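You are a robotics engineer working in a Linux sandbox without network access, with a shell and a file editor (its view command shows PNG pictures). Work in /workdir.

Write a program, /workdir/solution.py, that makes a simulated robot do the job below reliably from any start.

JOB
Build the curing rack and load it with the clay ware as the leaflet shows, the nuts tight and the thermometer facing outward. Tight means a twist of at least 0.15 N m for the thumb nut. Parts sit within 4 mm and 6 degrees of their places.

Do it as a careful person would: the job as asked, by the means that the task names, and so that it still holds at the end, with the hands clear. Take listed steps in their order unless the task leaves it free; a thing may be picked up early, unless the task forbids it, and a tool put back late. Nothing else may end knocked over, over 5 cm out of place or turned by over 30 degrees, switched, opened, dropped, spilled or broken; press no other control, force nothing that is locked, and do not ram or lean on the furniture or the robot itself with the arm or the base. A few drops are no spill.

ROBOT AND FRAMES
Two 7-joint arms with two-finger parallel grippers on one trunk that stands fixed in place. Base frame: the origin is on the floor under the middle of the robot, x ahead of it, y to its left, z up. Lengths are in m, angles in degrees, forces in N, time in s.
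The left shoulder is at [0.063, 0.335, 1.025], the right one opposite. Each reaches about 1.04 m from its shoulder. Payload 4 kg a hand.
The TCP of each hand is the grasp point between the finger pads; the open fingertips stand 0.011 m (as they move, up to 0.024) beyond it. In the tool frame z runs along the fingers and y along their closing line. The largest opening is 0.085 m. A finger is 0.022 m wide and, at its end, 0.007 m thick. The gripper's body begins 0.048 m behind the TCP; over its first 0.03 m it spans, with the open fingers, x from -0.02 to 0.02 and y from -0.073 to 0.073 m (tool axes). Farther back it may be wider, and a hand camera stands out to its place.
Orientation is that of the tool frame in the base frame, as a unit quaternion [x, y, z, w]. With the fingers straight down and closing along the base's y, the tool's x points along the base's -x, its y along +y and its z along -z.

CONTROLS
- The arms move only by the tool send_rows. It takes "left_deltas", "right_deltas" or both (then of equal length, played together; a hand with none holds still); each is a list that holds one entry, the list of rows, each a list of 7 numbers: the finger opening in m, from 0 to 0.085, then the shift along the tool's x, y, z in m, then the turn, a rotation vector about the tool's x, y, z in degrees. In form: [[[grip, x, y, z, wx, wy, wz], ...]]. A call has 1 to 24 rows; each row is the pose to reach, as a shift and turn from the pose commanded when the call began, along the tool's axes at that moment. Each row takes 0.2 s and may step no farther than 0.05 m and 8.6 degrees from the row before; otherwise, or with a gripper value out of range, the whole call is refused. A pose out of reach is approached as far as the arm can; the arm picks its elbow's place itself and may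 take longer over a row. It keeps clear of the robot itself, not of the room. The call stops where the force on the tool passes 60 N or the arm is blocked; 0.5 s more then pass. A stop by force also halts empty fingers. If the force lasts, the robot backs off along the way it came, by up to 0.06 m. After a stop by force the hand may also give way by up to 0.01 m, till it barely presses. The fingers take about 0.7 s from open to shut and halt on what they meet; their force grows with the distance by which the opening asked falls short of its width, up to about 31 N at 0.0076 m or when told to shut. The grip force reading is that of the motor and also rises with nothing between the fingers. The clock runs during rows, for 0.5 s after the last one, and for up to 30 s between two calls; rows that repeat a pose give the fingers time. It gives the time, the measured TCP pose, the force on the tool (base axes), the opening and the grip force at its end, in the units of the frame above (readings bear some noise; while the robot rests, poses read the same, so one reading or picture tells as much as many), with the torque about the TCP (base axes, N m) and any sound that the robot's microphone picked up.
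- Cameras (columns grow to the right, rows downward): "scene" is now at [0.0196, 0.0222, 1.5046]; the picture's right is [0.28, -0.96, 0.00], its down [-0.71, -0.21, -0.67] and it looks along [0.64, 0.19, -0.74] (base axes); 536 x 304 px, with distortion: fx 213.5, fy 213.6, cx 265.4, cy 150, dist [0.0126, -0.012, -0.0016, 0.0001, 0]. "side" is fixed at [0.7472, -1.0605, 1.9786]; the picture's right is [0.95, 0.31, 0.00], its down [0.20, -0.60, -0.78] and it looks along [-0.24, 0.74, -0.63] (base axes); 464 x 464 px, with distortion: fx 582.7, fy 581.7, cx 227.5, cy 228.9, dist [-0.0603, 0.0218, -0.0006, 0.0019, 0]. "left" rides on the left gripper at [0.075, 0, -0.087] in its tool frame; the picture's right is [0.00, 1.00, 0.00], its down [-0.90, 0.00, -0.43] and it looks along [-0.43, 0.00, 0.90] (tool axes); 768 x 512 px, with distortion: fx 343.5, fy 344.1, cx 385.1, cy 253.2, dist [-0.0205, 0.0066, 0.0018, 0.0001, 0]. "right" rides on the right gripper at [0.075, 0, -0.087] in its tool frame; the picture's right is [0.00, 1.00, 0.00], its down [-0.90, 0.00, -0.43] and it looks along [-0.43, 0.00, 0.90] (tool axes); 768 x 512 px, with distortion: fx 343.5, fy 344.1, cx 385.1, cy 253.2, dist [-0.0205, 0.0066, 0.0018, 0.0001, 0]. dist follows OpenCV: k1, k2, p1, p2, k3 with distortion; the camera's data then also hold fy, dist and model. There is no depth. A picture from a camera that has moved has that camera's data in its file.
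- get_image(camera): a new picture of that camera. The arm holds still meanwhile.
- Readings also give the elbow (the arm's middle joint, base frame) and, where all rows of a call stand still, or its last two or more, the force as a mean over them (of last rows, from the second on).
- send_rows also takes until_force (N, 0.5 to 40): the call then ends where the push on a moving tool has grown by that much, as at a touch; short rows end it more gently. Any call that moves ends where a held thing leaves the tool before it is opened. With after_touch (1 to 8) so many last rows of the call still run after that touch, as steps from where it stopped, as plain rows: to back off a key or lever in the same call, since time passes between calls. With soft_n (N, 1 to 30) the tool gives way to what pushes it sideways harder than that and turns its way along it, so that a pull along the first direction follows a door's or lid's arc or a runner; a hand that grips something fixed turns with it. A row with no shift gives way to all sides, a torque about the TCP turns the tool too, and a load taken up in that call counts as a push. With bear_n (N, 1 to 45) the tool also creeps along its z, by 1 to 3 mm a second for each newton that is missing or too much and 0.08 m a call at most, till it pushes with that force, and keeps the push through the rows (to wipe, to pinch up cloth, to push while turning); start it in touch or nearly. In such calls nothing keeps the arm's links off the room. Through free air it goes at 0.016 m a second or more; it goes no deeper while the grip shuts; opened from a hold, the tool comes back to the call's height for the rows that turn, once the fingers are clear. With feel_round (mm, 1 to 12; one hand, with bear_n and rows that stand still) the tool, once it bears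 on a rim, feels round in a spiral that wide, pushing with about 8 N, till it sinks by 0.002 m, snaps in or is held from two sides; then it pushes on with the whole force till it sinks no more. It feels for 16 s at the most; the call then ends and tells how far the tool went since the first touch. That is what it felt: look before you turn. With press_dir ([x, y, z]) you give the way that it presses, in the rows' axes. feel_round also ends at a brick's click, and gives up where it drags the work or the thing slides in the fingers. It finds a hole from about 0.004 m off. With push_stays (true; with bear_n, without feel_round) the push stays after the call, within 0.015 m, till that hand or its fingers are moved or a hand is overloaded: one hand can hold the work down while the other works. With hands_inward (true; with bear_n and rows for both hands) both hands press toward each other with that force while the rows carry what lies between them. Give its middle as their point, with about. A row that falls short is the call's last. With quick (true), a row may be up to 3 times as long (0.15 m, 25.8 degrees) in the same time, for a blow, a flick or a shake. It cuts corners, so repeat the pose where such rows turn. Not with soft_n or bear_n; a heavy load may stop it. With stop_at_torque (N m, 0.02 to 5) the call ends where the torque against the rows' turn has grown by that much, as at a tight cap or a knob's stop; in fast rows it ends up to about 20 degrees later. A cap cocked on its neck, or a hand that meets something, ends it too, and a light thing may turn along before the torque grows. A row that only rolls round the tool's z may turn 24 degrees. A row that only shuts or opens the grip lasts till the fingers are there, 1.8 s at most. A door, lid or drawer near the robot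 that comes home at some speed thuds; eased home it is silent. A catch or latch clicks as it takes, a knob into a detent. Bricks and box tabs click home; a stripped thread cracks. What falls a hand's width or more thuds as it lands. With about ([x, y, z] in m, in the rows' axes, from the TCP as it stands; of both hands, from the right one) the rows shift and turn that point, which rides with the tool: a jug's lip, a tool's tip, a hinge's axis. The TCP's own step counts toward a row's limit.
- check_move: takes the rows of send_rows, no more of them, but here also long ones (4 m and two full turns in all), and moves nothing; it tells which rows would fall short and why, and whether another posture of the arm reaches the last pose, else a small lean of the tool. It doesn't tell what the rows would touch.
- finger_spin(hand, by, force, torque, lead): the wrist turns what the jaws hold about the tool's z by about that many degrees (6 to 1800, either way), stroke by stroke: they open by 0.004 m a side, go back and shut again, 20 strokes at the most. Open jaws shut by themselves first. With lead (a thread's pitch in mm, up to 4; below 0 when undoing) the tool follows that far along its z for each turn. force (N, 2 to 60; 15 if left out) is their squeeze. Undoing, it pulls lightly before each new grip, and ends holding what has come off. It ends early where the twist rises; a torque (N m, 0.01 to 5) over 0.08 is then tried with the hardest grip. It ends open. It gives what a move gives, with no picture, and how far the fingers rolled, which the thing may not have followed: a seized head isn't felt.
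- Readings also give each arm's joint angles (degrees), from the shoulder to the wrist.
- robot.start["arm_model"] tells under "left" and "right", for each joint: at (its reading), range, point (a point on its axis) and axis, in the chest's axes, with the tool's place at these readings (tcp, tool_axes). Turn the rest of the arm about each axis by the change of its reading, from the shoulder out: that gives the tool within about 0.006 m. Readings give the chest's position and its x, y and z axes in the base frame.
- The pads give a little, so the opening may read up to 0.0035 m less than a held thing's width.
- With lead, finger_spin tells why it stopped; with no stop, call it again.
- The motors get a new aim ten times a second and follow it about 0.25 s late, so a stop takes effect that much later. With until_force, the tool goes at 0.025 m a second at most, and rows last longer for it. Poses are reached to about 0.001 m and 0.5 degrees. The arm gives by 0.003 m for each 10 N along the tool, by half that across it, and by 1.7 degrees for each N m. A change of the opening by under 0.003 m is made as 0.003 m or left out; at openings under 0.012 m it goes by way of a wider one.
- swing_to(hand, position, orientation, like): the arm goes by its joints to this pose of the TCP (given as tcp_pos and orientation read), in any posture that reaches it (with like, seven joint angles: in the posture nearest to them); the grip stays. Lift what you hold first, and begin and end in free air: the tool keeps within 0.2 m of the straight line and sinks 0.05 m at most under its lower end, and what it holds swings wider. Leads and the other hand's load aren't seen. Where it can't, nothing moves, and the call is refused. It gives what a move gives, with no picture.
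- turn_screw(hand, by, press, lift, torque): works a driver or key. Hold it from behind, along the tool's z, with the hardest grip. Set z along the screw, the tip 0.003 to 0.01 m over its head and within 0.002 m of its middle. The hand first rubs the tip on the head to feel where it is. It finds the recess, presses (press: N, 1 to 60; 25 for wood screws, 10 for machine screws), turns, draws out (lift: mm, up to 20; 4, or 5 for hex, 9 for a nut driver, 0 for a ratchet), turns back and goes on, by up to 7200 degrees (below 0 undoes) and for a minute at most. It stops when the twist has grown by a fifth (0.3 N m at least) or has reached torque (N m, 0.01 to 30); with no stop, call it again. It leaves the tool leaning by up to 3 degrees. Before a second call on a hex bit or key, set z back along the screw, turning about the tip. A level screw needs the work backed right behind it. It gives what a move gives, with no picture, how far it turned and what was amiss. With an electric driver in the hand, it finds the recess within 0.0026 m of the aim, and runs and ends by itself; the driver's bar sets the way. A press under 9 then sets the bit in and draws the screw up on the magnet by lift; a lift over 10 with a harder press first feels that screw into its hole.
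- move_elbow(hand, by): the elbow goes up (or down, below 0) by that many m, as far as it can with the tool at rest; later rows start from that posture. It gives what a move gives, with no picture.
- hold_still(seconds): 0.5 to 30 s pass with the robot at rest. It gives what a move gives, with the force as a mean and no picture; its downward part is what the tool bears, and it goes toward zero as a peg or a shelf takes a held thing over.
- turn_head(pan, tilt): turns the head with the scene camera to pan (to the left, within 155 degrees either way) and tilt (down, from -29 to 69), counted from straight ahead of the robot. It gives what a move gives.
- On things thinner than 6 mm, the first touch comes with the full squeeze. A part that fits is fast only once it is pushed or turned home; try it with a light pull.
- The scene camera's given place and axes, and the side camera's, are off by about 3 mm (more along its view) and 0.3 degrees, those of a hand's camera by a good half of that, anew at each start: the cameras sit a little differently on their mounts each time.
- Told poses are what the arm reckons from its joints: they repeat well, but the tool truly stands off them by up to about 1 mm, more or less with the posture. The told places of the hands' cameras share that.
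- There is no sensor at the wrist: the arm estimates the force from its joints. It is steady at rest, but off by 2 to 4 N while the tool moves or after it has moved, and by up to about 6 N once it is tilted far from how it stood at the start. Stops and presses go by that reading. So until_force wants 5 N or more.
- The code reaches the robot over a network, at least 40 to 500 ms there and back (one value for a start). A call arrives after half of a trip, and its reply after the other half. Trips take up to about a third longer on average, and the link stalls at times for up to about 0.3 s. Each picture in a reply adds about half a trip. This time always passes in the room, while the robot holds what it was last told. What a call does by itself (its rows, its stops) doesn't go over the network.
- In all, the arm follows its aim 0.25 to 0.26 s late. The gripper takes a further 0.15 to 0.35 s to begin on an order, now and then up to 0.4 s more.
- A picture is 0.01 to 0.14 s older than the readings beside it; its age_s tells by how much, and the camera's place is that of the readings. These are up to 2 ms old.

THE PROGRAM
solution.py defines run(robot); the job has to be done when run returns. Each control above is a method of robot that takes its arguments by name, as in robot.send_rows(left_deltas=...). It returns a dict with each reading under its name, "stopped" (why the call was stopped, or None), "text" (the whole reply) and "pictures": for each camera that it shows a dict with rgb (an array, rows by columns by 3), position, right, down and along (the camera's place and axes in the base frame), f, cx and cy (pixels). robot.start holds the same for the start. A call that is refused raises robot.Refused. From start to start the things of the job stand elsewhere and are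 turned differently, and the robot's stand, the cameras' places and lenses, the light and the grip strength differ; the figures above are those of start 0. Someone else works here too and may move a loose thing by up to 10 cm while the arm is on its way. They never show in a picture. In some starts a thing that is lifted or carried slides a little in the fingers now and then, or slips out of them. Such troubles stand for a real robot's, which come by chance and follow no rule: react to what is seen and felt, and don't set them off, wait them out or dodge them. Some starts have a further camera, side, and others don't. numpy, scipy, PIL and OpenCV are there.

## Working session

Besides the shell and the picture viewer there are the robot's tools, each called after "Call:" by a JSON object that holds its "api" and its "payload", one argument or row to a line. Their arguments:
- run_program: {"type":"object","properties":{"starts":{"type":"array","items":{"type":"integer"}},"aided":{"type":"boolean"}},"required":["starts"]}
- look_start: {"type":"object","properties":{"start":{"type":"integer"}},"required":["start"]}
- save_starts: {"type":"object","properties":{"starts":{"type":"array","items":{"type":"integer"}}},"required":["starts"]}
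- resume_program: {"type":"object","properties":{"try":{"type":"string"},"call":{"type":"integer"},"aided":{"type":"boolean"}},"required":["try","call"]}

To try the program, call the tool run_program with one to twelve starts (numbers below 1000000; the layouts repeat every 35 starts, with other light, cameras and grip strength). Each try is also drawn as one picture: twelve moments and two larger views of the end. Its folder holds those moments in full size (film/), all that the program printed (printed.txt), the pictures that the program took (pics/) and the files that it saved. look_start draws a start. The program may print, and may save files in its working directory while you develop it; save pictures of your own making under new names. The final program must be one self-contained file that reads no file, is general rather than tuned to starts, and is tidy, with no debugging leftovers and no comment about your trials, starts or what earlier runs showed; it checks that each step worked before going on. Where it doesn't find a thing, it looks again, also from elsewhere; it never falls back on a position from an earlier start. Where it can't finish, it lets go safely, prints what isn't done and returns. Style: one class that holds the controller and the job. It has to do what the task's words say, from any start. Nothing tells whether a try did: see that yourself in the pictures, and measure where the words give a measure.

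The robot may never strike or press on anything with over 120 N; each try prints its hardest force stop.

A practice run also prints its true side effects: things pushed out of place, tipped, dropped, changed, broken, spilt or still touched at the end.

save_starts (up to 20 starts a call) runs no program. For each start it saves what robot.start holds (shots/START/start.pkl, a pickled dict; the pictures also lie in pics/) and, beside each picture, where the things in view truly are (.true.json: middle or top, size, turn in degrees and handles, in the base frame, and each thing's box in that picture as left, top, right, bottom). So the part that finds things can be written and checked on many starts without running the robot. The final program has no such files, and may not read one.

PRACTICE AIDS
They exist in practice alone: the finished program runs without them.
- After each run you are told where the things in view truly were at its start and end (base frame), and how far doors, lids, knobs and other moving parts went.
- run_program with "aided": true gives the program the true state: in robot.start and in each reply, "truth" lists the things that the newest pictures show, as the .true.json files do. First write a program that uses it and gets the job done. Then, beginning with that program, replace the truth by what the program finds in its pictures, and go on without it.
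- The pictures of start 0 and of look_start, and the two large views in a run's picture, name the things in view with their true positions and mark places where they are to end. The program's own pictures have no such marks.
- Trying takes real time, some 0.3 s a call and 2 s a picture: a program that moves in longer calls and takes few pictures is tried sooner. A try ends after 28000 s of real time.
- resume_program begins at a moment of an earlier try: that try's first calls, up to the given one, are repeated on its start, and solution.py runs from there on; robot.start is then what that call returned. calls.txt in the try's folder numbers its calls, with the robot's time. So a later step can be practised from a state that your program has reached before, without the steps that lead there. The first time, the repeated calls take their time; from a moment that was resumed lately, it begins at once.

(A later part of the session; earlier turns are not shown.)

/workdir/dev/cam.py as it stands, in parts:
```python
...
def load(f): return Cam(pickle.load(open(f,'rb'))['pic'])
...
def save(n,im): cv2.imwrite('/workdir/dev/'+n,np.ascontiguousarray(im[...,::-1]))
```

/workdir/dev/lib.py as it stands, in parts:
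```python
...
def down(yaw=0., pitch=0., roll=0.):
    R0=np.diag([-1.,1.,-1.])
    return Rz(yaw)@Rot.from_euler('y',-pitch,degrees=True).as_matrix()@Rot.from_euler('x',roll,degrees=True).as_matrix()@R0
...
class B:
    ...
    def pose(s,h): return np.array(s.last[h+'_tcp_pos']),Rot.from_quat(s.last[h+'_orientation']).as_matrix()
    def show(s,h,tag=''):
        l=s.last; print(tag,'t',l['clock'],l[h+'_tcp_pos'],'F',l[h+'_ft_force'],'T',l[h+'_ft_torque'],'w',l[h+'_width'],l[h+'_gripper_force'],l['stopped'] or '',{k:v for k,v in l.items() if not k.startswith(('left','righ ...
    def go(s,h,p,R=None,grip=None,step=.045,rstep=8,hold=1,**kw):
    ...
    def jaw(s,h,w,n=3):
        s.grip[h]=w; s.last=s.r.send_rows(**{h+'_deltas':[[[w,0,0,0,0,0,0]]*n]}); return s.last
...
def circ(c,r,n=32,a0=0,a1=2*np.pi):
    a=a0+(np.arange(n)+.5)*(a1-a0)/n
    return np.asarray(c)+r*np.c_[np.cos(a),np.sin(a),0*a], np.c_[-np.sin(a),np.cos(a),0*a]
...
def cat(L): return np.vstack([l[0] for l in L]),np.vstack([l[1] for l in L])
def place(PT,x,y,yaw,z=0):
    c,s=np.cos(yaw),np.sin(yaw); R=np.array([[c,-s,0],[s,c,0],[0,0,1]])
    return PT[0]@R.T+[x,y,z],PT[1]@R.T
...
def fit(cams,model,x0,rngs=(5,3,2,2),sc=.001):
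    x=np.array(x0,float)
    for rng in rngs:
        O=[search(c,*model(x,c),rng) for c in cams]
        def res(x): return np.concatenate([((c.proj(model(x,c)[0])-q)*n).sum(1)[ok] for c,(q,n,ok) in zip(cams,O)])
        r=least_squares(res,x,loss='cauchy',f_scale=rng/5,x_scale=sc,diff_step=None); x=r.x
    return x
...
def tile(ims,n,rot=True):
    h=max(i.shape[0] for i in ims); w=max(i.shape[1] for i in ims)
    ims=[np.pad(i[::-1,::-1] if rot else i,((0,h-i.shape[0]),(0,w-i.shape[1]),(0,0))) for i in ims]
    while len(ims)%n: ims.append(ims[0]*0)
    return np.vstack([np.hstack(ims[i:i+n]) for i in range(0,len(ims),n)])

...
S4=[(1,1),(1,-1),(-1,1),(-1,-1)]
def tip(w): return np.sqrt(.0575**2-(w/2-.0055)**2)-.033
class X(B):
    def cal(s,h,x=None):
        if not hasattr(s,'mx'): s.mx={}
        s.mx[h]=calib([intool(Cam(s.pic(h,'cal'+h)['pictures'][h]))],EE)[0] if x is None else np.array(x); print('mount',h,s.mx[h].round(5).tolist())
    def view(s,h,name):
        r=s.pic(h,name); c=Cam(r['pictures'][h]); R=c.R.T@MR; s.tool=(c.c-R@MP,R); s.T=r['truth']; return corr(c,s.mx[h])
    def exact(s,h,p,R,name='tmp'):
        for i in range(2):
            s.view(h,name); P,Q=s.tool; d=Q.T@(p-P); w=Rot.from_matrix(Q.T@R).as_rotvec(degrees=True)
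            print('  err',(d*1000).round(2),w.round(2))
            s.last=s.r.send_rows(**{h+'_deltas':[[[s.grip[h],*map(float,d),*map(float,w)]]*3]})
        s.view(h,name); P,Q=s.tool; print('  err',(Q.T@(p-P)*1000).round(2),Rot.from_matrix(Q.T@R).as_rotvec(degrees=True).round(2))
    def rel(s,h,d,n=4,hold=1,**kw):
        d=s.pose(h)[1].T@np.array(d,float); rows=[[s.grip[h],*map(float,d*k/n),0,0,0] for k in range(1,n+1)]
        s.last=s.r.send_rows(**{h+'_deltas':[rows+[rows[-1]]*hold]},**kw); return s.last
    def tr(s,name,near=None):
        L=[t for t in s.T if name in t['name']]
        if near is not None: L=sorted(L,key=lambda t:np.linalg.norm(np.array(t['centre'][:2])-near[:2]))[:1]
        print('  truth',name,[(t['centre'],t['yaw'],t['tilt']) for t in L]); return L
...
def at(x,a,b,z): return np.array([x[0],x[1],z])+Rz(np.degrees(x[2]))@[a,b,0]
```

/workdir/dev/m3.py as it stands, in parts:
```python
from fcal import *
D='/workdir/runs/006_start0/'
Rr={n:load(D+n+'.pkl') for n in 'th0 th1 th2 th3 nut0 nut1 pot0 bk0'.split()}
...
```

Call:
{"api": "run_program", "payload": {
  "starts": [3],
  "aided": true
}}

```text
start 3: the program ran to its end; ended at 156 s after 88 calls; force stops 0; side effects: none; picture: runs/008_start3/film.png
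truly, at the start (base frame, m): blue oven pan middle [0.47, 0.042, 0.929], turned -91.0 degrees; upper deck middle [0.595, 0.342, 0.941], turned 0.0 degrees; square post middle [0.48, 0.467, 0.979], turned -90.0 degrees; square post middle [0.55, 0.467, 0.979], turned -90.0 degrees; square post middle [0.62, 0.467, 0.979], turned -90.0 degrees; square post middle [0.69, 0.467, 0.979], turned -90.0 degrees; little clay pot middle [0.462, -0.215, 0.955], turned -164.0 degrees; clay beaker middle [0.495, -0.342, 0.951], turned -90.0 degrees; little clay pot middle [0.599, -0.248, 0.955], turned -90.0 degrees; clay beaker middle [0.582, -0.347, 0.951], turned 9.0 degrees; little clay pot middle [0.703, -0.248, 0.955], turned -90.0 degrees; clay beaker middle [0.728, -0.336, 0.951], turned 167.0 degrees; oven thermometer middle [0.73, -0.408, 0.958], turned -90.0 degrees; thumb nut middle [0.485, -0.413, 0.932], turned -90.0 degrees; thumb nut middle [0.543, -0.413, 0.932], turned -90.0 degrees; thumb nut middle [0.601, -0.413, 0.932], turned -90.0 degrees
truly, at the end (base frame, m): blue oven pan middle [0.47, 0.042, 0.929], turned -91.0 degrees; upper deck middle [0.595, 0.342, 0.941], turned 0.0 degrees; square post middle [0.531, -0.091, 0.973], turned -91.0 degrees; square post middle [0.535, 0.173, 0.973], turned -91.0 degrees; square post middle [0.62, 0.467, 0.979], turned -90.0 degrees; square post middle [0.69, 0.467, 0.979], turned -90.0 degrees; little clay pot middle [0.472, 0.124, 0.949], turned -164.0 degrees; clay beaker middle [0.495, -0.342, 0.951], turned -90.0 degrees; little clay pot middle [0.471, 0.041, 0.949], turned -20.0 degrees; clay beaker middle [0.582, -0.347, 0.951], turned 9.0 degrees; little clay pot middle [0.47, -0.04, 0.952], turned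 -19.0 degrees; clay beaker middle [0.728, -0.336, 0.951], turned 167.0 degrees; oven thermometer middle [0.73, -0.408, 0.958], turned -90.0 degrees; thumb nut middle [0.485, -0.413, 0.932], turned -90.0 degrees; thumb nut middle [0.543, -0.413, 0.932], turned -90.0 degrees; thumb nut middle [0.601, -0.413, 0.932], turned -90.0 degrees
3, 0.9583] F [-0.3, 1.0, -0.4] T [-0.09, 0.05, -0.04] w 0.0729 25.6 stopped in row 5 (right hand): the force on the tool changed by as much as was asked; the commanded pose now lies on the row's line, as far along as the tool got 
  truth pot [([0.47, -0.04, 0.952], -19.0, 7)]
  want [ 0.4705 -0.038   0.946 ]
shut t 105.2 [0.4803, 0.4671, 1.0201] F [0.4, -2.8, 0.1] T [0.35, 0.12, 0.04] w 0.0141 25.9  
up t 107.3 [0.4804, 0.467, 1.0454] F [0.8, -2.4, -0.9] T [0.16, -0.05, 0.05] w 0.0141 26.2  
  truth post [([0.48, 0.468, 1.099], -90.0, 0)]
  err [-1.21  0.3  -0.06] [ 0.08 -0.14  0.03]
  err [-0.04  0.06 -0.08] [ 0.09 -0.15  0.04]
  err [-0.03  0.05  0.03] [ 0.1  -0.15  0.04]
  truth post [([0.533, -0.091, 1.002], -90.0, 0)]
  want [ 0.5329 -0.0907  1.001 ]
over t 118.0 [0.5334, -0.0914, 1.0431] F [-0.5, -2.4, -0.6] T [0.26, -0.1, 0.02] w 0.0141 25.7  
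touch t 120.6 [0.5329, -0.0914, 1.0359] F [-2.2, -2.3, -1.7] T [0.27, 0.05, 0.18] w 0.0141 25.7 stopped in row 8 (left hand): the force on the tool changed by as much as was asked; the commanded pose now lies on the row's line, as far along as the tool got 
  truth post [([0.532, -0.091, 0.995], -91.0, 0)]
  truth pan [([0.47, 0.042, 0.929], -91.0, 0)]
push t 123.5 [0.5333, -0.0911, 1.028] F [-0.7, -1.5, -0.6] T [0.14, 0.35, 0.03] w 0.0141 25.9  
  truth post [([0.532, -0.091, 0.987], -91.0, 1)]
  truth post [([0.531, -0.091, 0.973], -91.0, 0)]
shut t 135.7 [0.5497, 0.4668, 1.021] F [0.8, -2.6, 1.6] T [0.3, 0.09, 0.23] w 0.0141 26.0  
up t 137.8 [0.5499, 0.4668, 1.0457] F [0.3, -0.8, 1.2] T [0.12, 0.07, -0.03] w 0.0141 25.8  
  truth post [([0.549, 0.467, 1.099], -90.0, 0)]
  err [-1.84 -0.29  0.29] [0.16 0.05 0.19]
  err [ 0.16  0.63 -0.31] [ 0.14  0.05 -0.34]
  err [ 0.35 -0.42 -0.32] [0.13 0.05 0.16]
  truth post [([0.536, 0.173, 1.001], -91.0, 0)]
  want [0.5358 0.1733 1.001 ]
over t 147.2 [0.5366, 0.1721, 1.0428] F [0.2, -0.5, 0.3] T [0.04, 0.07, -0.02] w 0.0141 25.3  
touch t 149.5 [0.5366, 0.1719, 1.0387] F [-0.3, -0.8, 0.0] T [0.03, 0.01, 0.01] w 0.0141 26.1 stopped in row 6 (left hand): the force on the tool changed by as much as was asked; the commanded pose now lies on the row's line, as far along as the tool got 
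  truth post [([0.536, 0.173, 0.997], -91.0, 0)]
  truth pan [([0.47, 0.042, 0.929], -91.0, 0)]
push t 152.4 [0.536, 0.1723, 1.0305] F [-1.1, -2.4, -0.5] T [0.28, -0.1, 0.08] w 0.0141 25.9  
  truth post [([0.535, 0.173, 0.988], -91.0, 0)]
  truth post [([0.535, 0.173, 0.973], -91.0, 0)]
```

```bash
cd /workdir/dev; head -32 ../runs/008_start3/printed.txt | cut -c1-150; cat > show.py <<'E'
import sys
from cam import *; from ef import tile
d='/workdir/runs/'+sys.argv[1]+'/'; n=int(sys.argv[2]); box=eval(sys.argv[3]); z=float(sys.argv[4])
ims=[]
for k in sys.argv[5:]:
    im=(cv2.imread(d+'pics/'+k+'.png')[...,::-1] if k[0].isdigit() else load(d+k+'.pkl').rgb)
    im=cv2.resize(im[box[1]:box[3],box[0]:box[2]],None,fx=z,fy=z,interpolation=cv2.INTER_CUBIC if z>1 else cv2.INTER_AREA)
    im=np.ascontiguousarray((255*(im/255.)**.8).astype(np.uint8)[::-1,::-1]); cv2.putText(im,k,(4,16),0,.5,(0,255,0),1); ims.append(im)
save('a.png',tile(ims,n,False))
E
python3 show.py 008_start3 4 0,0,768,512 .55 pre0 held0 over0 post0 pre2 held2 over2 post2 ppre0 pheld0 pover0 pafter0
```

```text
mount left [-0.00052, 0.00061, 0.00243, -0.00075, 6e-05, -0.00229]
mount right [0.00189, 0.00046, 0.00026, 0.00061, -0.00088, -0.00024]
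pan [0.4714 0.042 ] -90.61575042045999
down t 37.6 [0.4622, -0.2158, 0.9592] F [0.1, -1.0, -0.1] T [0.2, 0.08, -0.04] w 0.0852 0.1  
shut t 39.8 [0.4622, -0.2157, 0.9591] F [0.1, -1.2, -0.1] T [0.22, 0.06, -0.05] w 0.0705 25.7  
up t 41.9 [0.4617, -0.2155, 1.0492] F [-0.3, 0.0, -2.1] T [0.07, 0.13, -0.12] w 0.0705 25.4  
  truth pot [([0.461, -0.215, 1.046], -164.0, 0)]
over t 46.7 [0.4729, 0.1223, 0.9651] F [-0.8, 0.5, -2.3] T [0.02, -0.06, -0.1] w 0.0705 25.6  
  truth pot [([0.473, 0.123, 0.962], -164.0, 1)]
touch t 49.6 [0.4725, 0.1234, 0.9523] F [-1.0, 0.4, 0.0] T [0.04, 0.19, -0.05] w 0.0705 25.6 stopped in row 9 (right hand): the force on the tool chan
  truth pot [([0.472, 0.124, 0.949], -164.0, 0)]
  want [0.4722 0.122  0.946 ]
down t 59.0 [0.5974, -0.2471, 0.9582] F [-0.7, 0.3, -0.7] T [0.01, -0.08, -0.12] w 0.0849 0.1  
shut t 60.9 [0.5974, -0.2473, 0.9584] F [-0.2, 0.1, -0.5] T [0.05, -0.04, -0.13] w 0.0729 24.9  
up t 62.9 [0.5975, -0.247, 1.0489] F [-0.1, -0.1, -1.1] T [0.01, 0.0, -0.05] w 0.0729 25.7  
  truth pot [([0.599, -0.247, 1.046], -90.0, 0)]
over t 67.6 [0.4701, 0.04, 0.9638] F [-0.7, -0.2, -0.3] T [0.06, 0.01, -0.02] w 0.0729 25.6  
  truth pot [([0.47, 0.041, 0.961], -20.0, 0)]
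touch t 70.4 [0.4706, 0.0396, 0.9528] F [-0.3, -0.3, -0.5] T [0.02, 0.01, -0.08] w 0.0729 25.7 stopped in row 9 (right hand): the force on the tool ch
  truth pot [([0.471, 0.041, 0.949], -20.0, 0)]
  want [0.4714 0.042  0.946 ]
down t 79.2 [0.7, -0.2471, 0.9588] F [-2.0, 1.2, 0.1] T [-0.17, -0.1, -0.1] w 0.0852 0.2  
shut t 81.3 [0.7001, -0.2474, 0.9591] F [-1.5, 1.5, 0.2] T [-0.22, -0.06, -0.1] w 0.0729 25.5  
up t 83.4 [0.7005, -0.2476, 1.049] F [-0.3, -0.3, -1.1] T [0.12, 0.0, -0.1] w 0.0729 25.9  
  truth pot [([0.703, -0.248, 1.046], -90.0, 0)]
over t 88.3 [0.4702, -0.0402, 0.9635] F [0.0, 1.4, -0.8] T [-0.12, 0.02, -0.01] w 0.0729 25.9  
  truth pot [([0.471, -0.037, 0.959], -20.0, 0)]
touch t 90.3 [0.4705, -0.0393, 0.9583] F [-0.3, 1.0, -0.4] T [-0.09, 0.05, -0.04] w 0.0729 25.6 stopped in row 5 (right hand): the force on the tool c
  truth pot [([0.47, -0.04, 0.952], -19.0, 7)]
  want [ 0.4705 -0.038   0.946 ]
shut t 105.2 [0.4803, 0.4671, 1.0201] F [0.4, -2.8, 0.1] T [0.35, 0.12, 0.04] w 0.0141 25.9  
up t 107.3 [0.4804, 0.467, 1.0454] F [0.8, -2.4, -0.9] T [0.16, -0.05, 0.05] w 0.0141 26.2  
```

View /workdir/dev/a.png

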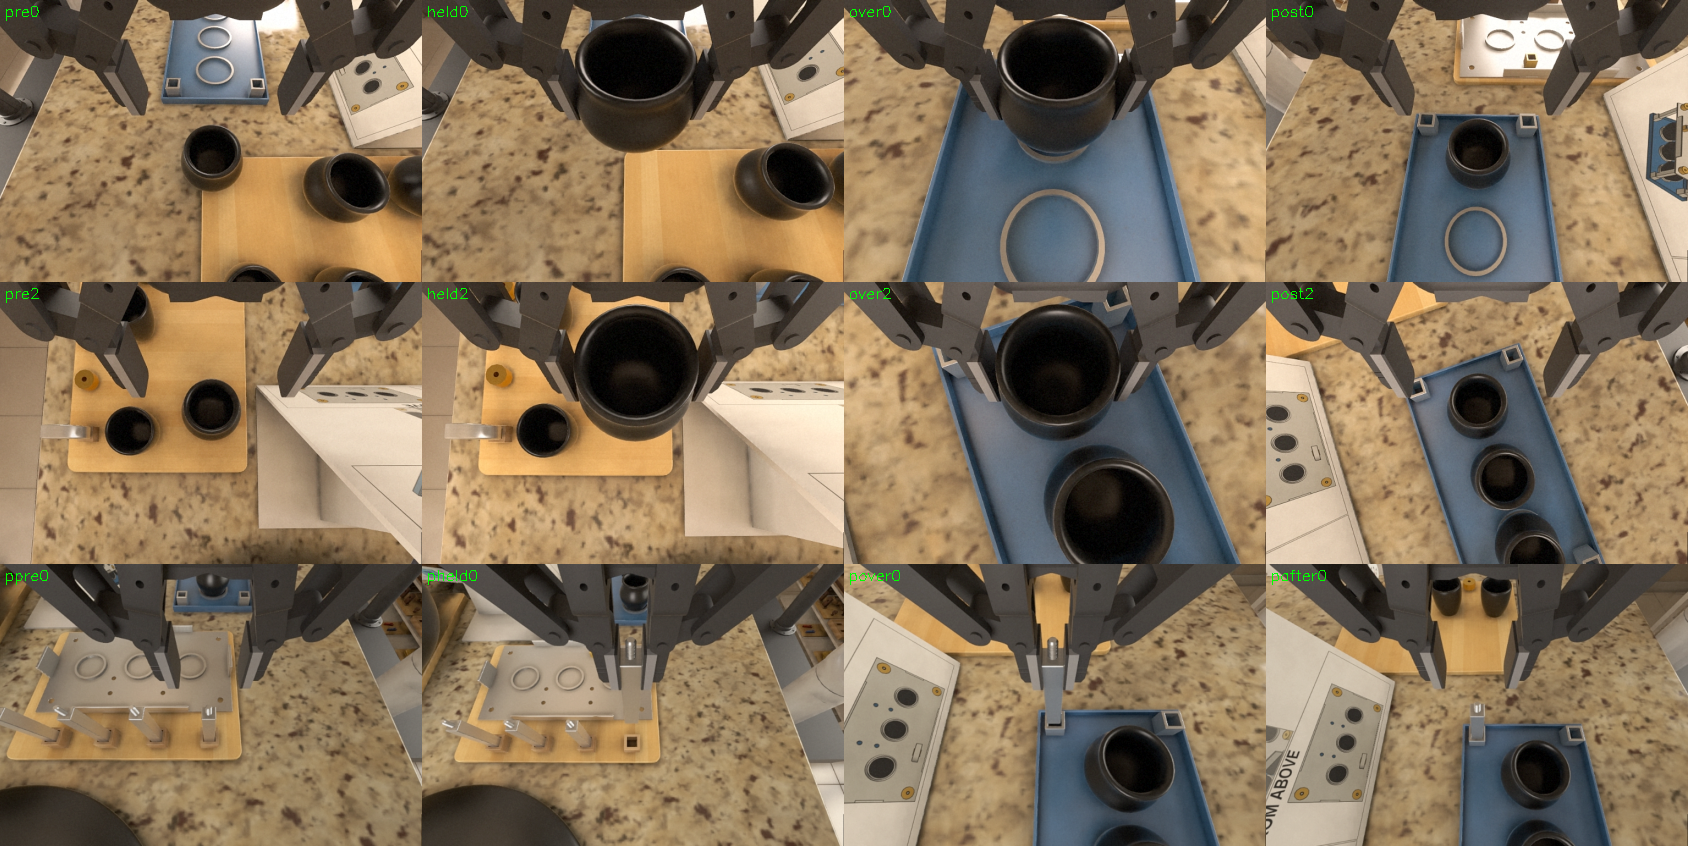

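```bash
cd /workdir; cat dev/lib.py > solution.py; cat >> solution.py <<'E'
def deckm(x,c): return place(cat([circ([a*.132,b*.063,x[3]],.0044,16) for a,b in S4]+[circ([a*.042,y,x[3]],.0036,12) for a in (-1,1) for y in (.022,.05)]+[circ([a,0,x[3]+.0052],r) for a in (-.08,0,.08) for r in (.0222,.026)]),*x[:3])
def run(robot):
    b=X(robot); h='left'; b.grip[h]=.04
    b.cal('left',[-0.00052, 0.00061, 0.00243, -0.00075, 6e-05, -0.00229]); b.cal('right',[0.00189, 0.00046, 0.00026, 0.00061, -0.00088, -0.00024])
    x=np.array([.470,.042,np.radians(-90.6)])
    for k,(px,(sa,sb)) in enumerate(zip((.62,.69),[(1,-1),(-1,-1)])):
        R=down(-90,0); g=np.r_[px,.467,1.008]; off=tip(.014)-.012
        b.go(h,g-R[:,2]*off+[0,0,.045],R,grip=.04)
        b.go(h,g-R[:,2]*off,R,step=.02); b.jaw(h,0.0); b.show(h,'shut')
        b.rel(h,[0,0,.035],5,1); b.go(h,[.55,.35,1.11],R)
        R=down(np.degrees(x[2]),0); g=at(x,sa*.132,sb*.063,.919+.083)
        b.go(h,g-R[:,2]*off+[0,0,.09],R); b.go(h,g-R[:,2]*off+[0,0,.03],R,hold=3); b.view(h,f'pover{k}'); b.tr('post',g); print('  want',g); b.show(h,'over')
        b.rel(h,[0,0,-.034],17,until_force=12); b.show(h,'touch'); b.view(h,f'pin{k}'); b.tr('post',g); b.tr('pan')
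        b.rel(h,[0,0,-.028],14,until_force=15); b.show(h,'push'); b.view(h,f'pin{k}'); b.tr('post',g)
        b.jaw(h,.04); b.rel(h,[0,0,.07])
    b.go(h,[.47,.042,1.12],down(-90,-10),grip=.085); b.view(h,'rack'); b.tr('post')
    R=down(-90); b.go(h,[.595,.342,1.06],R,grip=.07); c=b.view(h,'deck'); d=fit([c],lambda x,c:deckm(np.r_[x,.928],c),[.595,.342,0]); print('deck',d[:2],np.degrees(d[2]))
    R=down(-90+np.degrees(d[2])); z=.9285+tip(.052)
    b.go(h,[d[0],d[1],z+.01],R,step=.02,hold=2); b.show(h,'low'); b.rel(h,[0,0,-.018],9,until_force=6); b.show(h,'touch')
    b.go(h,[d[0],d[1],z+.0003],R,hold=2); b.jaw(h,0); b.show(h,'shut'); b.last=robot.hold_still(seconds=1); b.show(h,'rest')
    b.rel(h,[0,0,.04],8,3); b.last=robot.hold_still(seconds=1); b.show(h,'up'); b.view(h,'dheld'); b.tr('deck')
    b.go(h,[d[0]-.05,d[1],1.075],R,step=.02); b.view(h,'dheld2'); b.tr('deck')
    R=down(-90+np.degrees(x[2])); b.go(h,[x[0],x[1]+.1,1.075],R,step=.02,rstep=4); b.go(h,[x[0],x[1],1.075],R,step=.02); b.view(h,'dheld3'); b.tr('deck'); b.show(h,'carry')
    b.exact(h,np.array([x[0],x[1],1.056]),R,'dover'); b.tr('deck')
    b.rel(h,[0,0,-.024],16,until_force=8); b.show(h,'touch'); b.view(h,'don'); b.tr('deck'); b.tr('post')
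E
cat runs/008_start3/calls.txt | tail -3
```

```text
86 154.4 s send_rows
87 156.1 s send_rows
88 156.2 s get_image
```

Call:
{"api": "resume_program", "payload": {
  "try": "runs/008_start3",
  "call": 88,
  "aided": true
}}

```text
start 3: the program ran to its end; ended at 243 s after 52 calls; force stops 0; side effects: cure deck is still touched; picture: runs/009_start3/film.png
truly, at the start (base frame, m): blue oven pan middle [0.47, 0.042, 0.929], turned -91.0 degrees; upper deck middle [0.595, 0.342, 0.941], turned 0.0 degrees; square post middle [0.48, 0.467, 0.979], turned -90.0 degrees; square post middle [0.55, 0.467, 0.979], turned -90.0 degrees; square post middle [0.62, 0.467, 0.979], turned -90.0 degrees; square post middle [0.69, 0.467, 0.979], turned -90.0 degrees; little clay pot middle [0.462, -0.215, 0.955], turned -164.0 degrees; clay beaker middle [0.495, -0.342, 0.951], turned -90.0 degrees; little clay pot middle [0.599, -0.248, 0.955], turned -90.0 degrees; clay beaker middle [0.582, -0.347, 0.951], turned 9.0 degrees; little clay pot middle [0.703, -0.248, 0.955], turned -90.0 degrees; clay beaker middle [0.728, -0.336, 0.951], turned 167.0 degrees; oven thermometer middle [0.73, -0.408, 0.958], turned -90.0 degrees; thumb nut middle [0.485, -0.413, 0.932], turned -90.0 degrees; thumb nut middle [0.543, -0.413, 0.932], turned -90.0 degrees; thumb nut middle [0.601, -0.413, 0.932], turned -90.0 degrees
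truly, at the end (base frame, m): blue oven pan middle [0.47, 0.042, 0.929], turned -91.0 degrees; upper deck middle [0.468, 0.041, 1.024], turned -91.0 degrees; square post middle [0.531, -0.091, 0.973], turned -91.0 degrees; square post middle [0.535, 0.173, 0.973], turned -91.0 degrees; square post middle [0.405, -0.141, 0.936], turned 89.0 degrees; square post middle [0.409, 0.123, 0.938], turned 89.0 degrees; little clay pot middle [0.472, 0.124, 0.949], turned -164.0 degrees; clay beaker middle [0.495, -0.342, 0.951], turned -90.0 degrees; little clay pot middle [0.471, 0.041, 0.949], turned -20.0 degrees; clay beaker middle [0.582, -0.347, 0.951], turned 9.0 degrees; little clay pot middle [0.47, -0.04, 0.952], turned -19.0 degrees; clay beaker middle [0.728, -0.336, 0.951], turned 167.0 degrees; oven thermometer middle [0.73, -0.408, 0.958], turned -90.0 degrees; thumb nut middle [0.485, -0.413, 0.932], turned -90.0 degrees; thumb nut middle [0.543, -0.413, 0.932], turned -90.0 degrees; thumb nut middle [0.601, -0.413, 0.932], turned -90.0 degrees
d): the force on the tool changed by as much as was asked; the commanded pose now lies on the row's line, as far along as the tool got 
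  truth post [([0.405, -0.087, 0.997], -90.0, 2)]
shut t 187.2 [0.6897, 0.4658, 1.0217] F [0.6, -1.8, 2.2] T [0.12, -0.02, -0.07] w 0.0141 25.8  
  truth post [([0.408, 0.177, 1.002], -90.0, 0)]
  want [0.4084 0.1747 1.002 ]
over t 194.9 [0.4084, 0.1749, 1.0446] F [2.0, -0.9, -0.2] T [0.16, 0.29, 0.01] w 0.0141 25.9  
touch t 197.3 [0.4089, 0.175, 1.0399] F [-0.9, -1.9, 1.6] T [0.19, -0.04, 0.01] w 0.0141 26.0 stopped in row 7 (left hand): the force on the tool changed by as much as was asked; the commanded pose now lies on the row's line, as far along as the tool got 
  truth post [([0.408, 0.177, 0.997], -90.0, 0)]
  truth pan [([0.47, 0.042, 0.929], -91.0, 0)]
push t 199.4 [0.4088, 0.1746, 1.0398] F [-0.4, -1.9, 1.5] T [0.22, -0.16, 0.01] w 0.0141 26.3 stopped in row 6 (left hand): the force on the tool changed by as much as was asked; the commanded pose now lies on the row's line, as far along as the tool got 
  truth post [([0.408, 0.177, 0.997], -90.0, 1)]
  truth post [([0.532, -0.091, 0.973], -91.0, 0), ([0.535, 0.173, 0.973], -91.0, 0), ([0.405, -0.141, 0.936], 89.0, 110), ([0.409, 0.123, 0.938], 89.0, 107)]
deck [0.5951 0.3438] 0.044774589612406684
low t 210.6 [0.5945, 0.3435, 0.9595] F [0.4, -0.8, 0.9] T [0.03, 0.09, 0.06] w 0.0705 0.0  
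touch t 213.3 [0.5953, 0.3434, 0.9435] F [-0.5, -1.9, 3.3] T [0.22, 0.0, -0.16] w 0.0708 1.3  
shut t 217.7 [0.5951, 0.3437, 0.9482] F [0.5, -1.3, 7.3] T [0.09, 0.54, -0.04] w 0.0519 26.4  
rest t 219.4 [0.5951, 0.3437, 0.9482] F [1.0, -1.3, 6.7] T [0.08, 0.53, -0.03] w 0.0519 26.2  
up t 224.8 [0.5953, 0.344, 0.987] F [-0.2, -1.3, -4.6] T [0.11, -0.05, 0.0] w 0.0519 25.6  
  truth deck [([0.595, 0.343, 0.98], 0.0, 0)]
  truth deck [([0.544, 0.342, 1.068], 0.0, 0)]
  truth deck [([0.468, 0.043, 1.067], -91.0, 0)]
carry t 235.1 [0.4693, 0.0422, 1.0747] F [1.0, -0.5, -4.0] T [0.04, 0.11, -0.07] w 0.0519 25.8  
  err [ 0.89  1.28 19.12] [ 0.03  0.1  -0.35]
  err [0.22 0.03 0.  ] [0.04 0.08 0.15]
  err [0.3  0.13 0.09] [0.04 0.07 0.15]
  truth deck [([0.468, 0.042, 1.049], -91.0, 0)]
touch t 243.0 [0.4706, 0.0407, 1.0329] F [0.4, -2.6, -2.0] T [0.31, 0.03, -0.01] w 0.0519 25.2  
  truth deck [([0.468, 0.041, 1.024], -91.0, 6)]
  truth post [([0.531, -0.091, 0.973], -91.0, 0), ([0.535, 0.173, 0.973], -91.0, 0), ([0.405, -0.141, 0.936], 89.0, 110), ([0.409, 0.123, 0.938], 89.0, 107)]
```

```bash
cd /workdir; cat dev/lib.py > solution.py; cat >> solution.py <<'E'
def deckm(x,c): return place(cat([circ([a*.132,b*.063,x[3]],.0044,16) for a,b in S4]+[circ([a*.042,y,x[3]],.0036,12) for a in (-1,1) for y in (.022,.05)]+[circ([a,0,x[3]+.0052],r) for a in (-.08,0,.08) for r in (.0222,.026)]),*x[:3])
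def run(robot):
    b=X(robot); h='left'; b.grip[h]=.04
    b.cal('left',[-0.00052, 0.00061, 0.00243, -0.00075, 6e-05, -0.00229]); b.cal('right',[0.00189, 0.00046, 0.00026, 0.00061, -0.00088, -0.00024])
    x=np.array([.470,.042,np.radians(-90.6)])
    for k,(px,(sa,sb)) in enumerate(zip((.62,.69),[(1,-1),(-1,-1)])):
        R=down(-90,0); g=np.r_[px,.467,.925+.057]; off=tip(.014)-.012
        b.go(h,g-R[:,2]*off+[0,0,.07],R,grip=.04)
        b.go(h,g-R[:,2]*off,R,step=.02); b.jaw(h,0.0); b.show(h,'shut')
        b.rel(h,[0,0,.035],5,1); b.go(h,[.55,.35,1.09],R)
        R=down(np.degrees(x[2]),0); g=at(x,sa*.132,sb*.063,.919+.057)
        b.go(h,g-R[:,2]*off+[0,0,.09],R); b.go(h,g-R[:,2]*off+[.001*k,0,.027],R,hold=3); b.view(h,f'pover{k}'); b.tr('post',g); print('  want',g); b.show(h,'over')
        b.last=robot.send_rows(left_deltas=[[[0,0,0,0,0,0,0]]*3],bear_n=12,feel_round=4); b.show(h,'feel'); print(b.last['text'][:300].split('clock')[0]); b.view(h,f'pin{k}'); b.tr('post',g); b.tr('pan')
        if b.pose(h)[0][2]>g[2]+off+.015: return
        b.jaw(h,.04); b.rel(h,[0,0,.1])
    b.go(h,[.47,.042,1.12],down(-90,-10),grip=.085); b.view(h,'rack'); b.tr('post')
    R=down(-90); b.go(h,[.595,.342,1.06],R,grip=.07); c=b.view(h,'deck'); d=fit([c],lambda x,c:deckm(np.r_[x,.928],c),[.595,.342,0]); print('deck',d[:2],np.degrees(d[2]))
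    R=down(-90+np.degrees(d[2])); z=.9285+tip(.052)
    b.exact(h,np.array([d[0],d[1],z+.001]),R,'dlow'); b.jaw(h,0); b.show(h,'shut')
    b.rel(h,[0,0,.04],8,3); b.show(h,'up'); b.view(h,'dheld'); b.tr('deck')
    b.go(h,[d[0]-.05,d[1],1.075],R,step=.02)
    R=down(-90+np.degrees(x[2])); b.go(h,[x[0],x[1]+.1,1.075],R,step=.02,rstep=4); b.go(h,[x[0],x[1],1.075],R,step=.02)
    b.exact(h,np.array([x[0],x[1],1.056]),R,'dover'); b.tr('deck'); b.show(h,'over')
    b.rel(h,[0,0,-.026],16,until_force=8); b.show(h,'touch'); b.view(h,'don'); b.tr('deck'); b.tr('post')
    b.jaw(h,.07); b.rel(h,[0,0,.07]); b.view(h,'dafter'); b.tr('deck')
    b.go(h,[.35,.3,1.15],down(-90)); h='right'
    R=down(90); b.go(h,[.485,-.413,1.03],R,grip=.05); b.view(h,'npre'); z=.925+.003+tip(.026)
    b.exact(h,np.array([.485,-.413,z]),R,'nlow'); b.jaw(h,0); b.show(h,'shut'); b.go(h,[.485,-.413,1.1],R); b.view(h,'nheld'); b.tr('nut')
    g=at(x,.132,-.063,1.027); b.go(h,np.r_[g[:2],1.1],R); b.view(h,'nhigh'); b.exact(h,g+[0,0,.003+tip(.026)+.004],R,'nover'); b.tr('nut',g); b.tr('post',g); b.show(h,'over')
E
```

```text
(no output)
```

Call:
{"api": "resume_program", "payload": {
  "try": "runs/008_start3",
  "call": 88,
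  "aided": true
}}

```text
start 3: the program crashed; ended at 213 s after 30 calls; force stops 0; side effects: none; picture: runs/010_start3/film.png
truly, at the start (base frame, m): blue oven pan middle [0.47, 0.042, 0.929], turned -91.0 degrees; upper deck middle [0.595, 0.342, 0.941], turned 0.0 degrees; square post middle [0.48, 0.467, 0.979], turned -90.0 degrees; square post middle [0.55, 0.467, 0.979], turned -90.0 degrees; square post middle [0.62, 0.467, 0.979], turned -90.0 degrees; square post middle [0.69, 0.467, 0.979], turned -90.0 degrees; little clay pot middle [0.462, -0.215, 0.955], turned -164.0 degrees; clay beaker middle [0.495, -0.342, 0.951], turned -90.0 degrees; little clay pot middle [0.599, -0.248, 0.955], turned -90.0 degrees; clay beaker middle [0.582, -0.347, 0.951], turned 9.0 degrees; little clay pot middle [0.703, -0.248, 0.955], turned -90.0 degrees; clay beaker middle [0.728, -0.336, 0.951], turned 167.0 degrees; oven thermometer middle [0.73, -0.408, 0.958], turned -90.0 degrees; thumb nut middle [0.485, -0.413, 0.932], turned -90.0 degrees; thumb nut middle [0.543, -0.413, 0.932], turned -90.0 degrees; thumb nut middle [0.601, -0.413, 0.932], turned -90.0 degrees
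truly, at the end (base frame, m): blue oven pan middle [0.47, 0.042, 0.929], turned -91.0 degrees; upper deck middle [0.595, 0.342, 0.941], turned 0.0 degrees; square post middle [0.532, -0.091, 0.973], turned -91.0 degrees; square post middle [0.535, 0.173, 0.973], turned -91.0 degrees; square post middle [0.406, -0.089, 0.973], turned -91.0 degrees; square post middle [0.409, 0.175, 0.973], turned -91.0 degrees; little clay pot middle [0.472, 0.124, 0.949], turned -164.0 degrees; clay beaker middle [0.495, -0.342, 0.951], turned -90.0 degrees; little clay pot middle [0.471, 0.041, 0.949], turned -20.0 degrees; clay beaker middle [0.582, -0.347, 0.951], turned 9.0 degrees; little clay pot middle [0.47, -0.04, 0.952], turned -19.0 degrees; clay beaker middle [0.728, -0.336, 0.951], turned 167.0 degrees; oven thermometer middle [0.73, -0.408, 0.958], turned -90.0 degrees; thumb nut middle [0.485, -0.413, 0.932], turned -90.0 degrees; thumb nut middle [0.543, -0.413, 0.932], turned -90.0 degrees; thumb nut middle [0.601, -0.413, 0.932], turned -90.0 degrees
46, 0.00026, 0.00061, -0.00088, -0.00024]
shut t 162.3 [0.6201, 0.4666, 0.9943] F [-0.5, 0.1, -1.1] T [0.06, -0.13, 0.08] w 0.0141 25.8  
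  truth post [([0.405, -0.087, 1.0], -91.0, 0)]
  want [ 0.4056 -0.0893  0.976 ]
over t 170.8 [0.4057, -0.0887, 1.0155] F [1.1, -0.8, -0.4] T [0.11, 0.11, 0.06] w 0.0141 26.2  
feel t 177.6 [0.4062, -0.0915, 0.9883] F [-1.1, -1.7, 0.7] T [0.16, -0.1, 0.02] w 0.0141 26.1 stopped in row 3 (left hand): it sank and bears again, or is held from two sides; the commanded pose is now the measured one {'the left tool went since the first touch': [0.0006, -0.0027, -0.024]}

  truth post [([0.406, -0.09, 0.973], -91.0, 1)]
  truth pan [([0.47, 0.042, 0.929], -91.0, 0)]
shut t 188.9 [0.6908, 0.4664, 0.9954] F [0.8, -2.0, 0.1] T [0.24, 0.09, 0.0] w 0.0141 26.1  
  truth post [([0.409, 0.177, 0.999], -90.0, 0)]
  want [0.4084 0.1747 0.976 ]
over t 196.5 [0.41, 0.1752, 1.0151] F [-0.8, -1.3, 0.6] T [-0.01, -0.11, 0.12] w 0.0141 25.8  
feel t 203.4 [0.4103, 0.1719, 0.9898] F [0.5, -1.5, 0.5] T [0.01, -0.03, -0.01] w 0.0141 26.0 stopped in row 3 (left hand): it sank and bears again, or is held from two sides; the commanded pose is now the measured one {'the left tool went since the first touch': [0.0001, -0.0034, -0.024]}

  truth post [([0.409, 0.174, 0.973], -91.0, 1)]
  truth pan [([0.47, 0.042, 0.929], -91.0, 0)]
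  truth post [([0.532, -0.091, 0.973], -91.0, 0), ([0.535, 0.173, 0.973], -91.0, 0), ([0.406, -0.089, 0.973], -91.0, 0), ([0.409, 0.175, 0.973], -91.0, 0)]
deck [0.595  0.3439] 0.04622104800964713
  err [  0.36  -0.02 110.66] [ 0.04 -0.01 -0.4 ]
Traceback (most recent call last):
  File "solution.py", line 193, in run
    b.exact(h,np.array([d[0],d[1],z+.001]),R,'dlow'); b.jaw(h,0); b.show(h,'shut')
    ~~~~~~~^^^^^^^^^^^^^^^^^^^^^^^^^^^^^^^^^^^^^^^^^
  File "solution.py", line 164, in exact
    s.last=s.r.send_rows(**{h+'_deltas':[[[s.grip[h],*map(float,d),*map(float,w)]]*3]})
           ~~~~~~~~~~~~~^^^^^^^^^^^^^^^^^^^^^^^^^^^^^^^^^^^^^^^^^^^^^^^^^^^^^^^^^^^^^^^
Refused: row 1 steps farther than a row can; nothing moved
```

```bash
cd /workdir; cat runs/010_start3/printed.txt | cut -c1-260 | head -30
```

```text
mount left [-0.00052, 0.00061, 0.00243, -0.00075, 6e-05, -0.00229]
mount right [0.00189, 0.00046, 0.00026, 0.00061, -0.00088, -0.00024]
shut t 162.3 [0.6201, 0.4666, 0.9943] F [-0.5, 0.1, -1.1] T [0.06, -0.13, 0.08] w 0.0141 25.8  
  truth post [([0.405, -0.087, 1.0], -91.0, 0)]
  want [ 0.4056 -0.0893  0.976 ]
over t 170.8 [0.4057, -0.0887, 1.0155] F [1.1, -0.8, -0.4] T [0.11, 0.11, 0.06] w 0.0141 26.2  
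feel t 177.6 [0.4062, -0.0915, 0.9883] F [-1.1, -1.7, 0.7] T [0.16, -0.1, 0.02] w 0.0141 26.1 stopped in row 3 (left hand): it sank and bears again, or is held from two sides; the commanded pose is now the measured one {'the left tool went since the first touc

  truth post [([0.406, -0.09, 0.973], -91.0, 1)]
  truth pan [([0.47, 0.042, 0.929], -91.0, 0)]
shut t 188.9 [0.6908, 0.4664, 0.9954] F [0.8, -2.0, 0.1] T [0.24, 0.09, 0.0] w 0.0141 26.1  
  truth post [([0.409, 0.177, 0.999], -90.0, 0)]
  want [0.4084 0.1747 0.976 ]
over t 196.5 [0.41, 0.1752, 1.0151] F [-0.8, -1.3, 0.6] T [-0.01, -0.11, 0.12] w 0.0141 25.8  
feel t 203.4 [0.4103, 0.1719, 0.9898] F [0.5, -1.5, 0.5] T [0.01, -0.03, -0.01] w 0.0141 26.0 stopped in row 3 (left hand): it sank and bears again, or is held from two sides; the commanded pose is now the measured one {'the left tool went since the first touc

  truth post [([0.409, 0.174, 0.973], -91.0, 1)]
  truth pan [([0.47, 0.042, 0.929], -91.0, 0)]
  truth post [([0.532, -0.091, 0.973], -91.0, 0), ([0.535, 0.173, 0.973], -91.0, 0), ([0.406, -0.089, 0.973], -91.0, 0), ([0.409, 0.175, 0.973], -91.0, 0)]
deck [0.595  0.3439] 0.04622104800964713
  err [  0.36  -0.02 110.66] [ 0.04 -0.01 -0.4 ]
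Traceback (most recent call last):
  File "solution.py", line 193, in run
    b.exact(h,np.array([d[0],d[1],z+.001]),R,'dlow'); b.jaw(h,0); b.show(h,'shut')
    ~~~~~~~^^^^^^^^^^^^^^^^^^^^^^^^^^^^^^^^^^^^^^^^^
  File "solution.py", line 164, in exact
```

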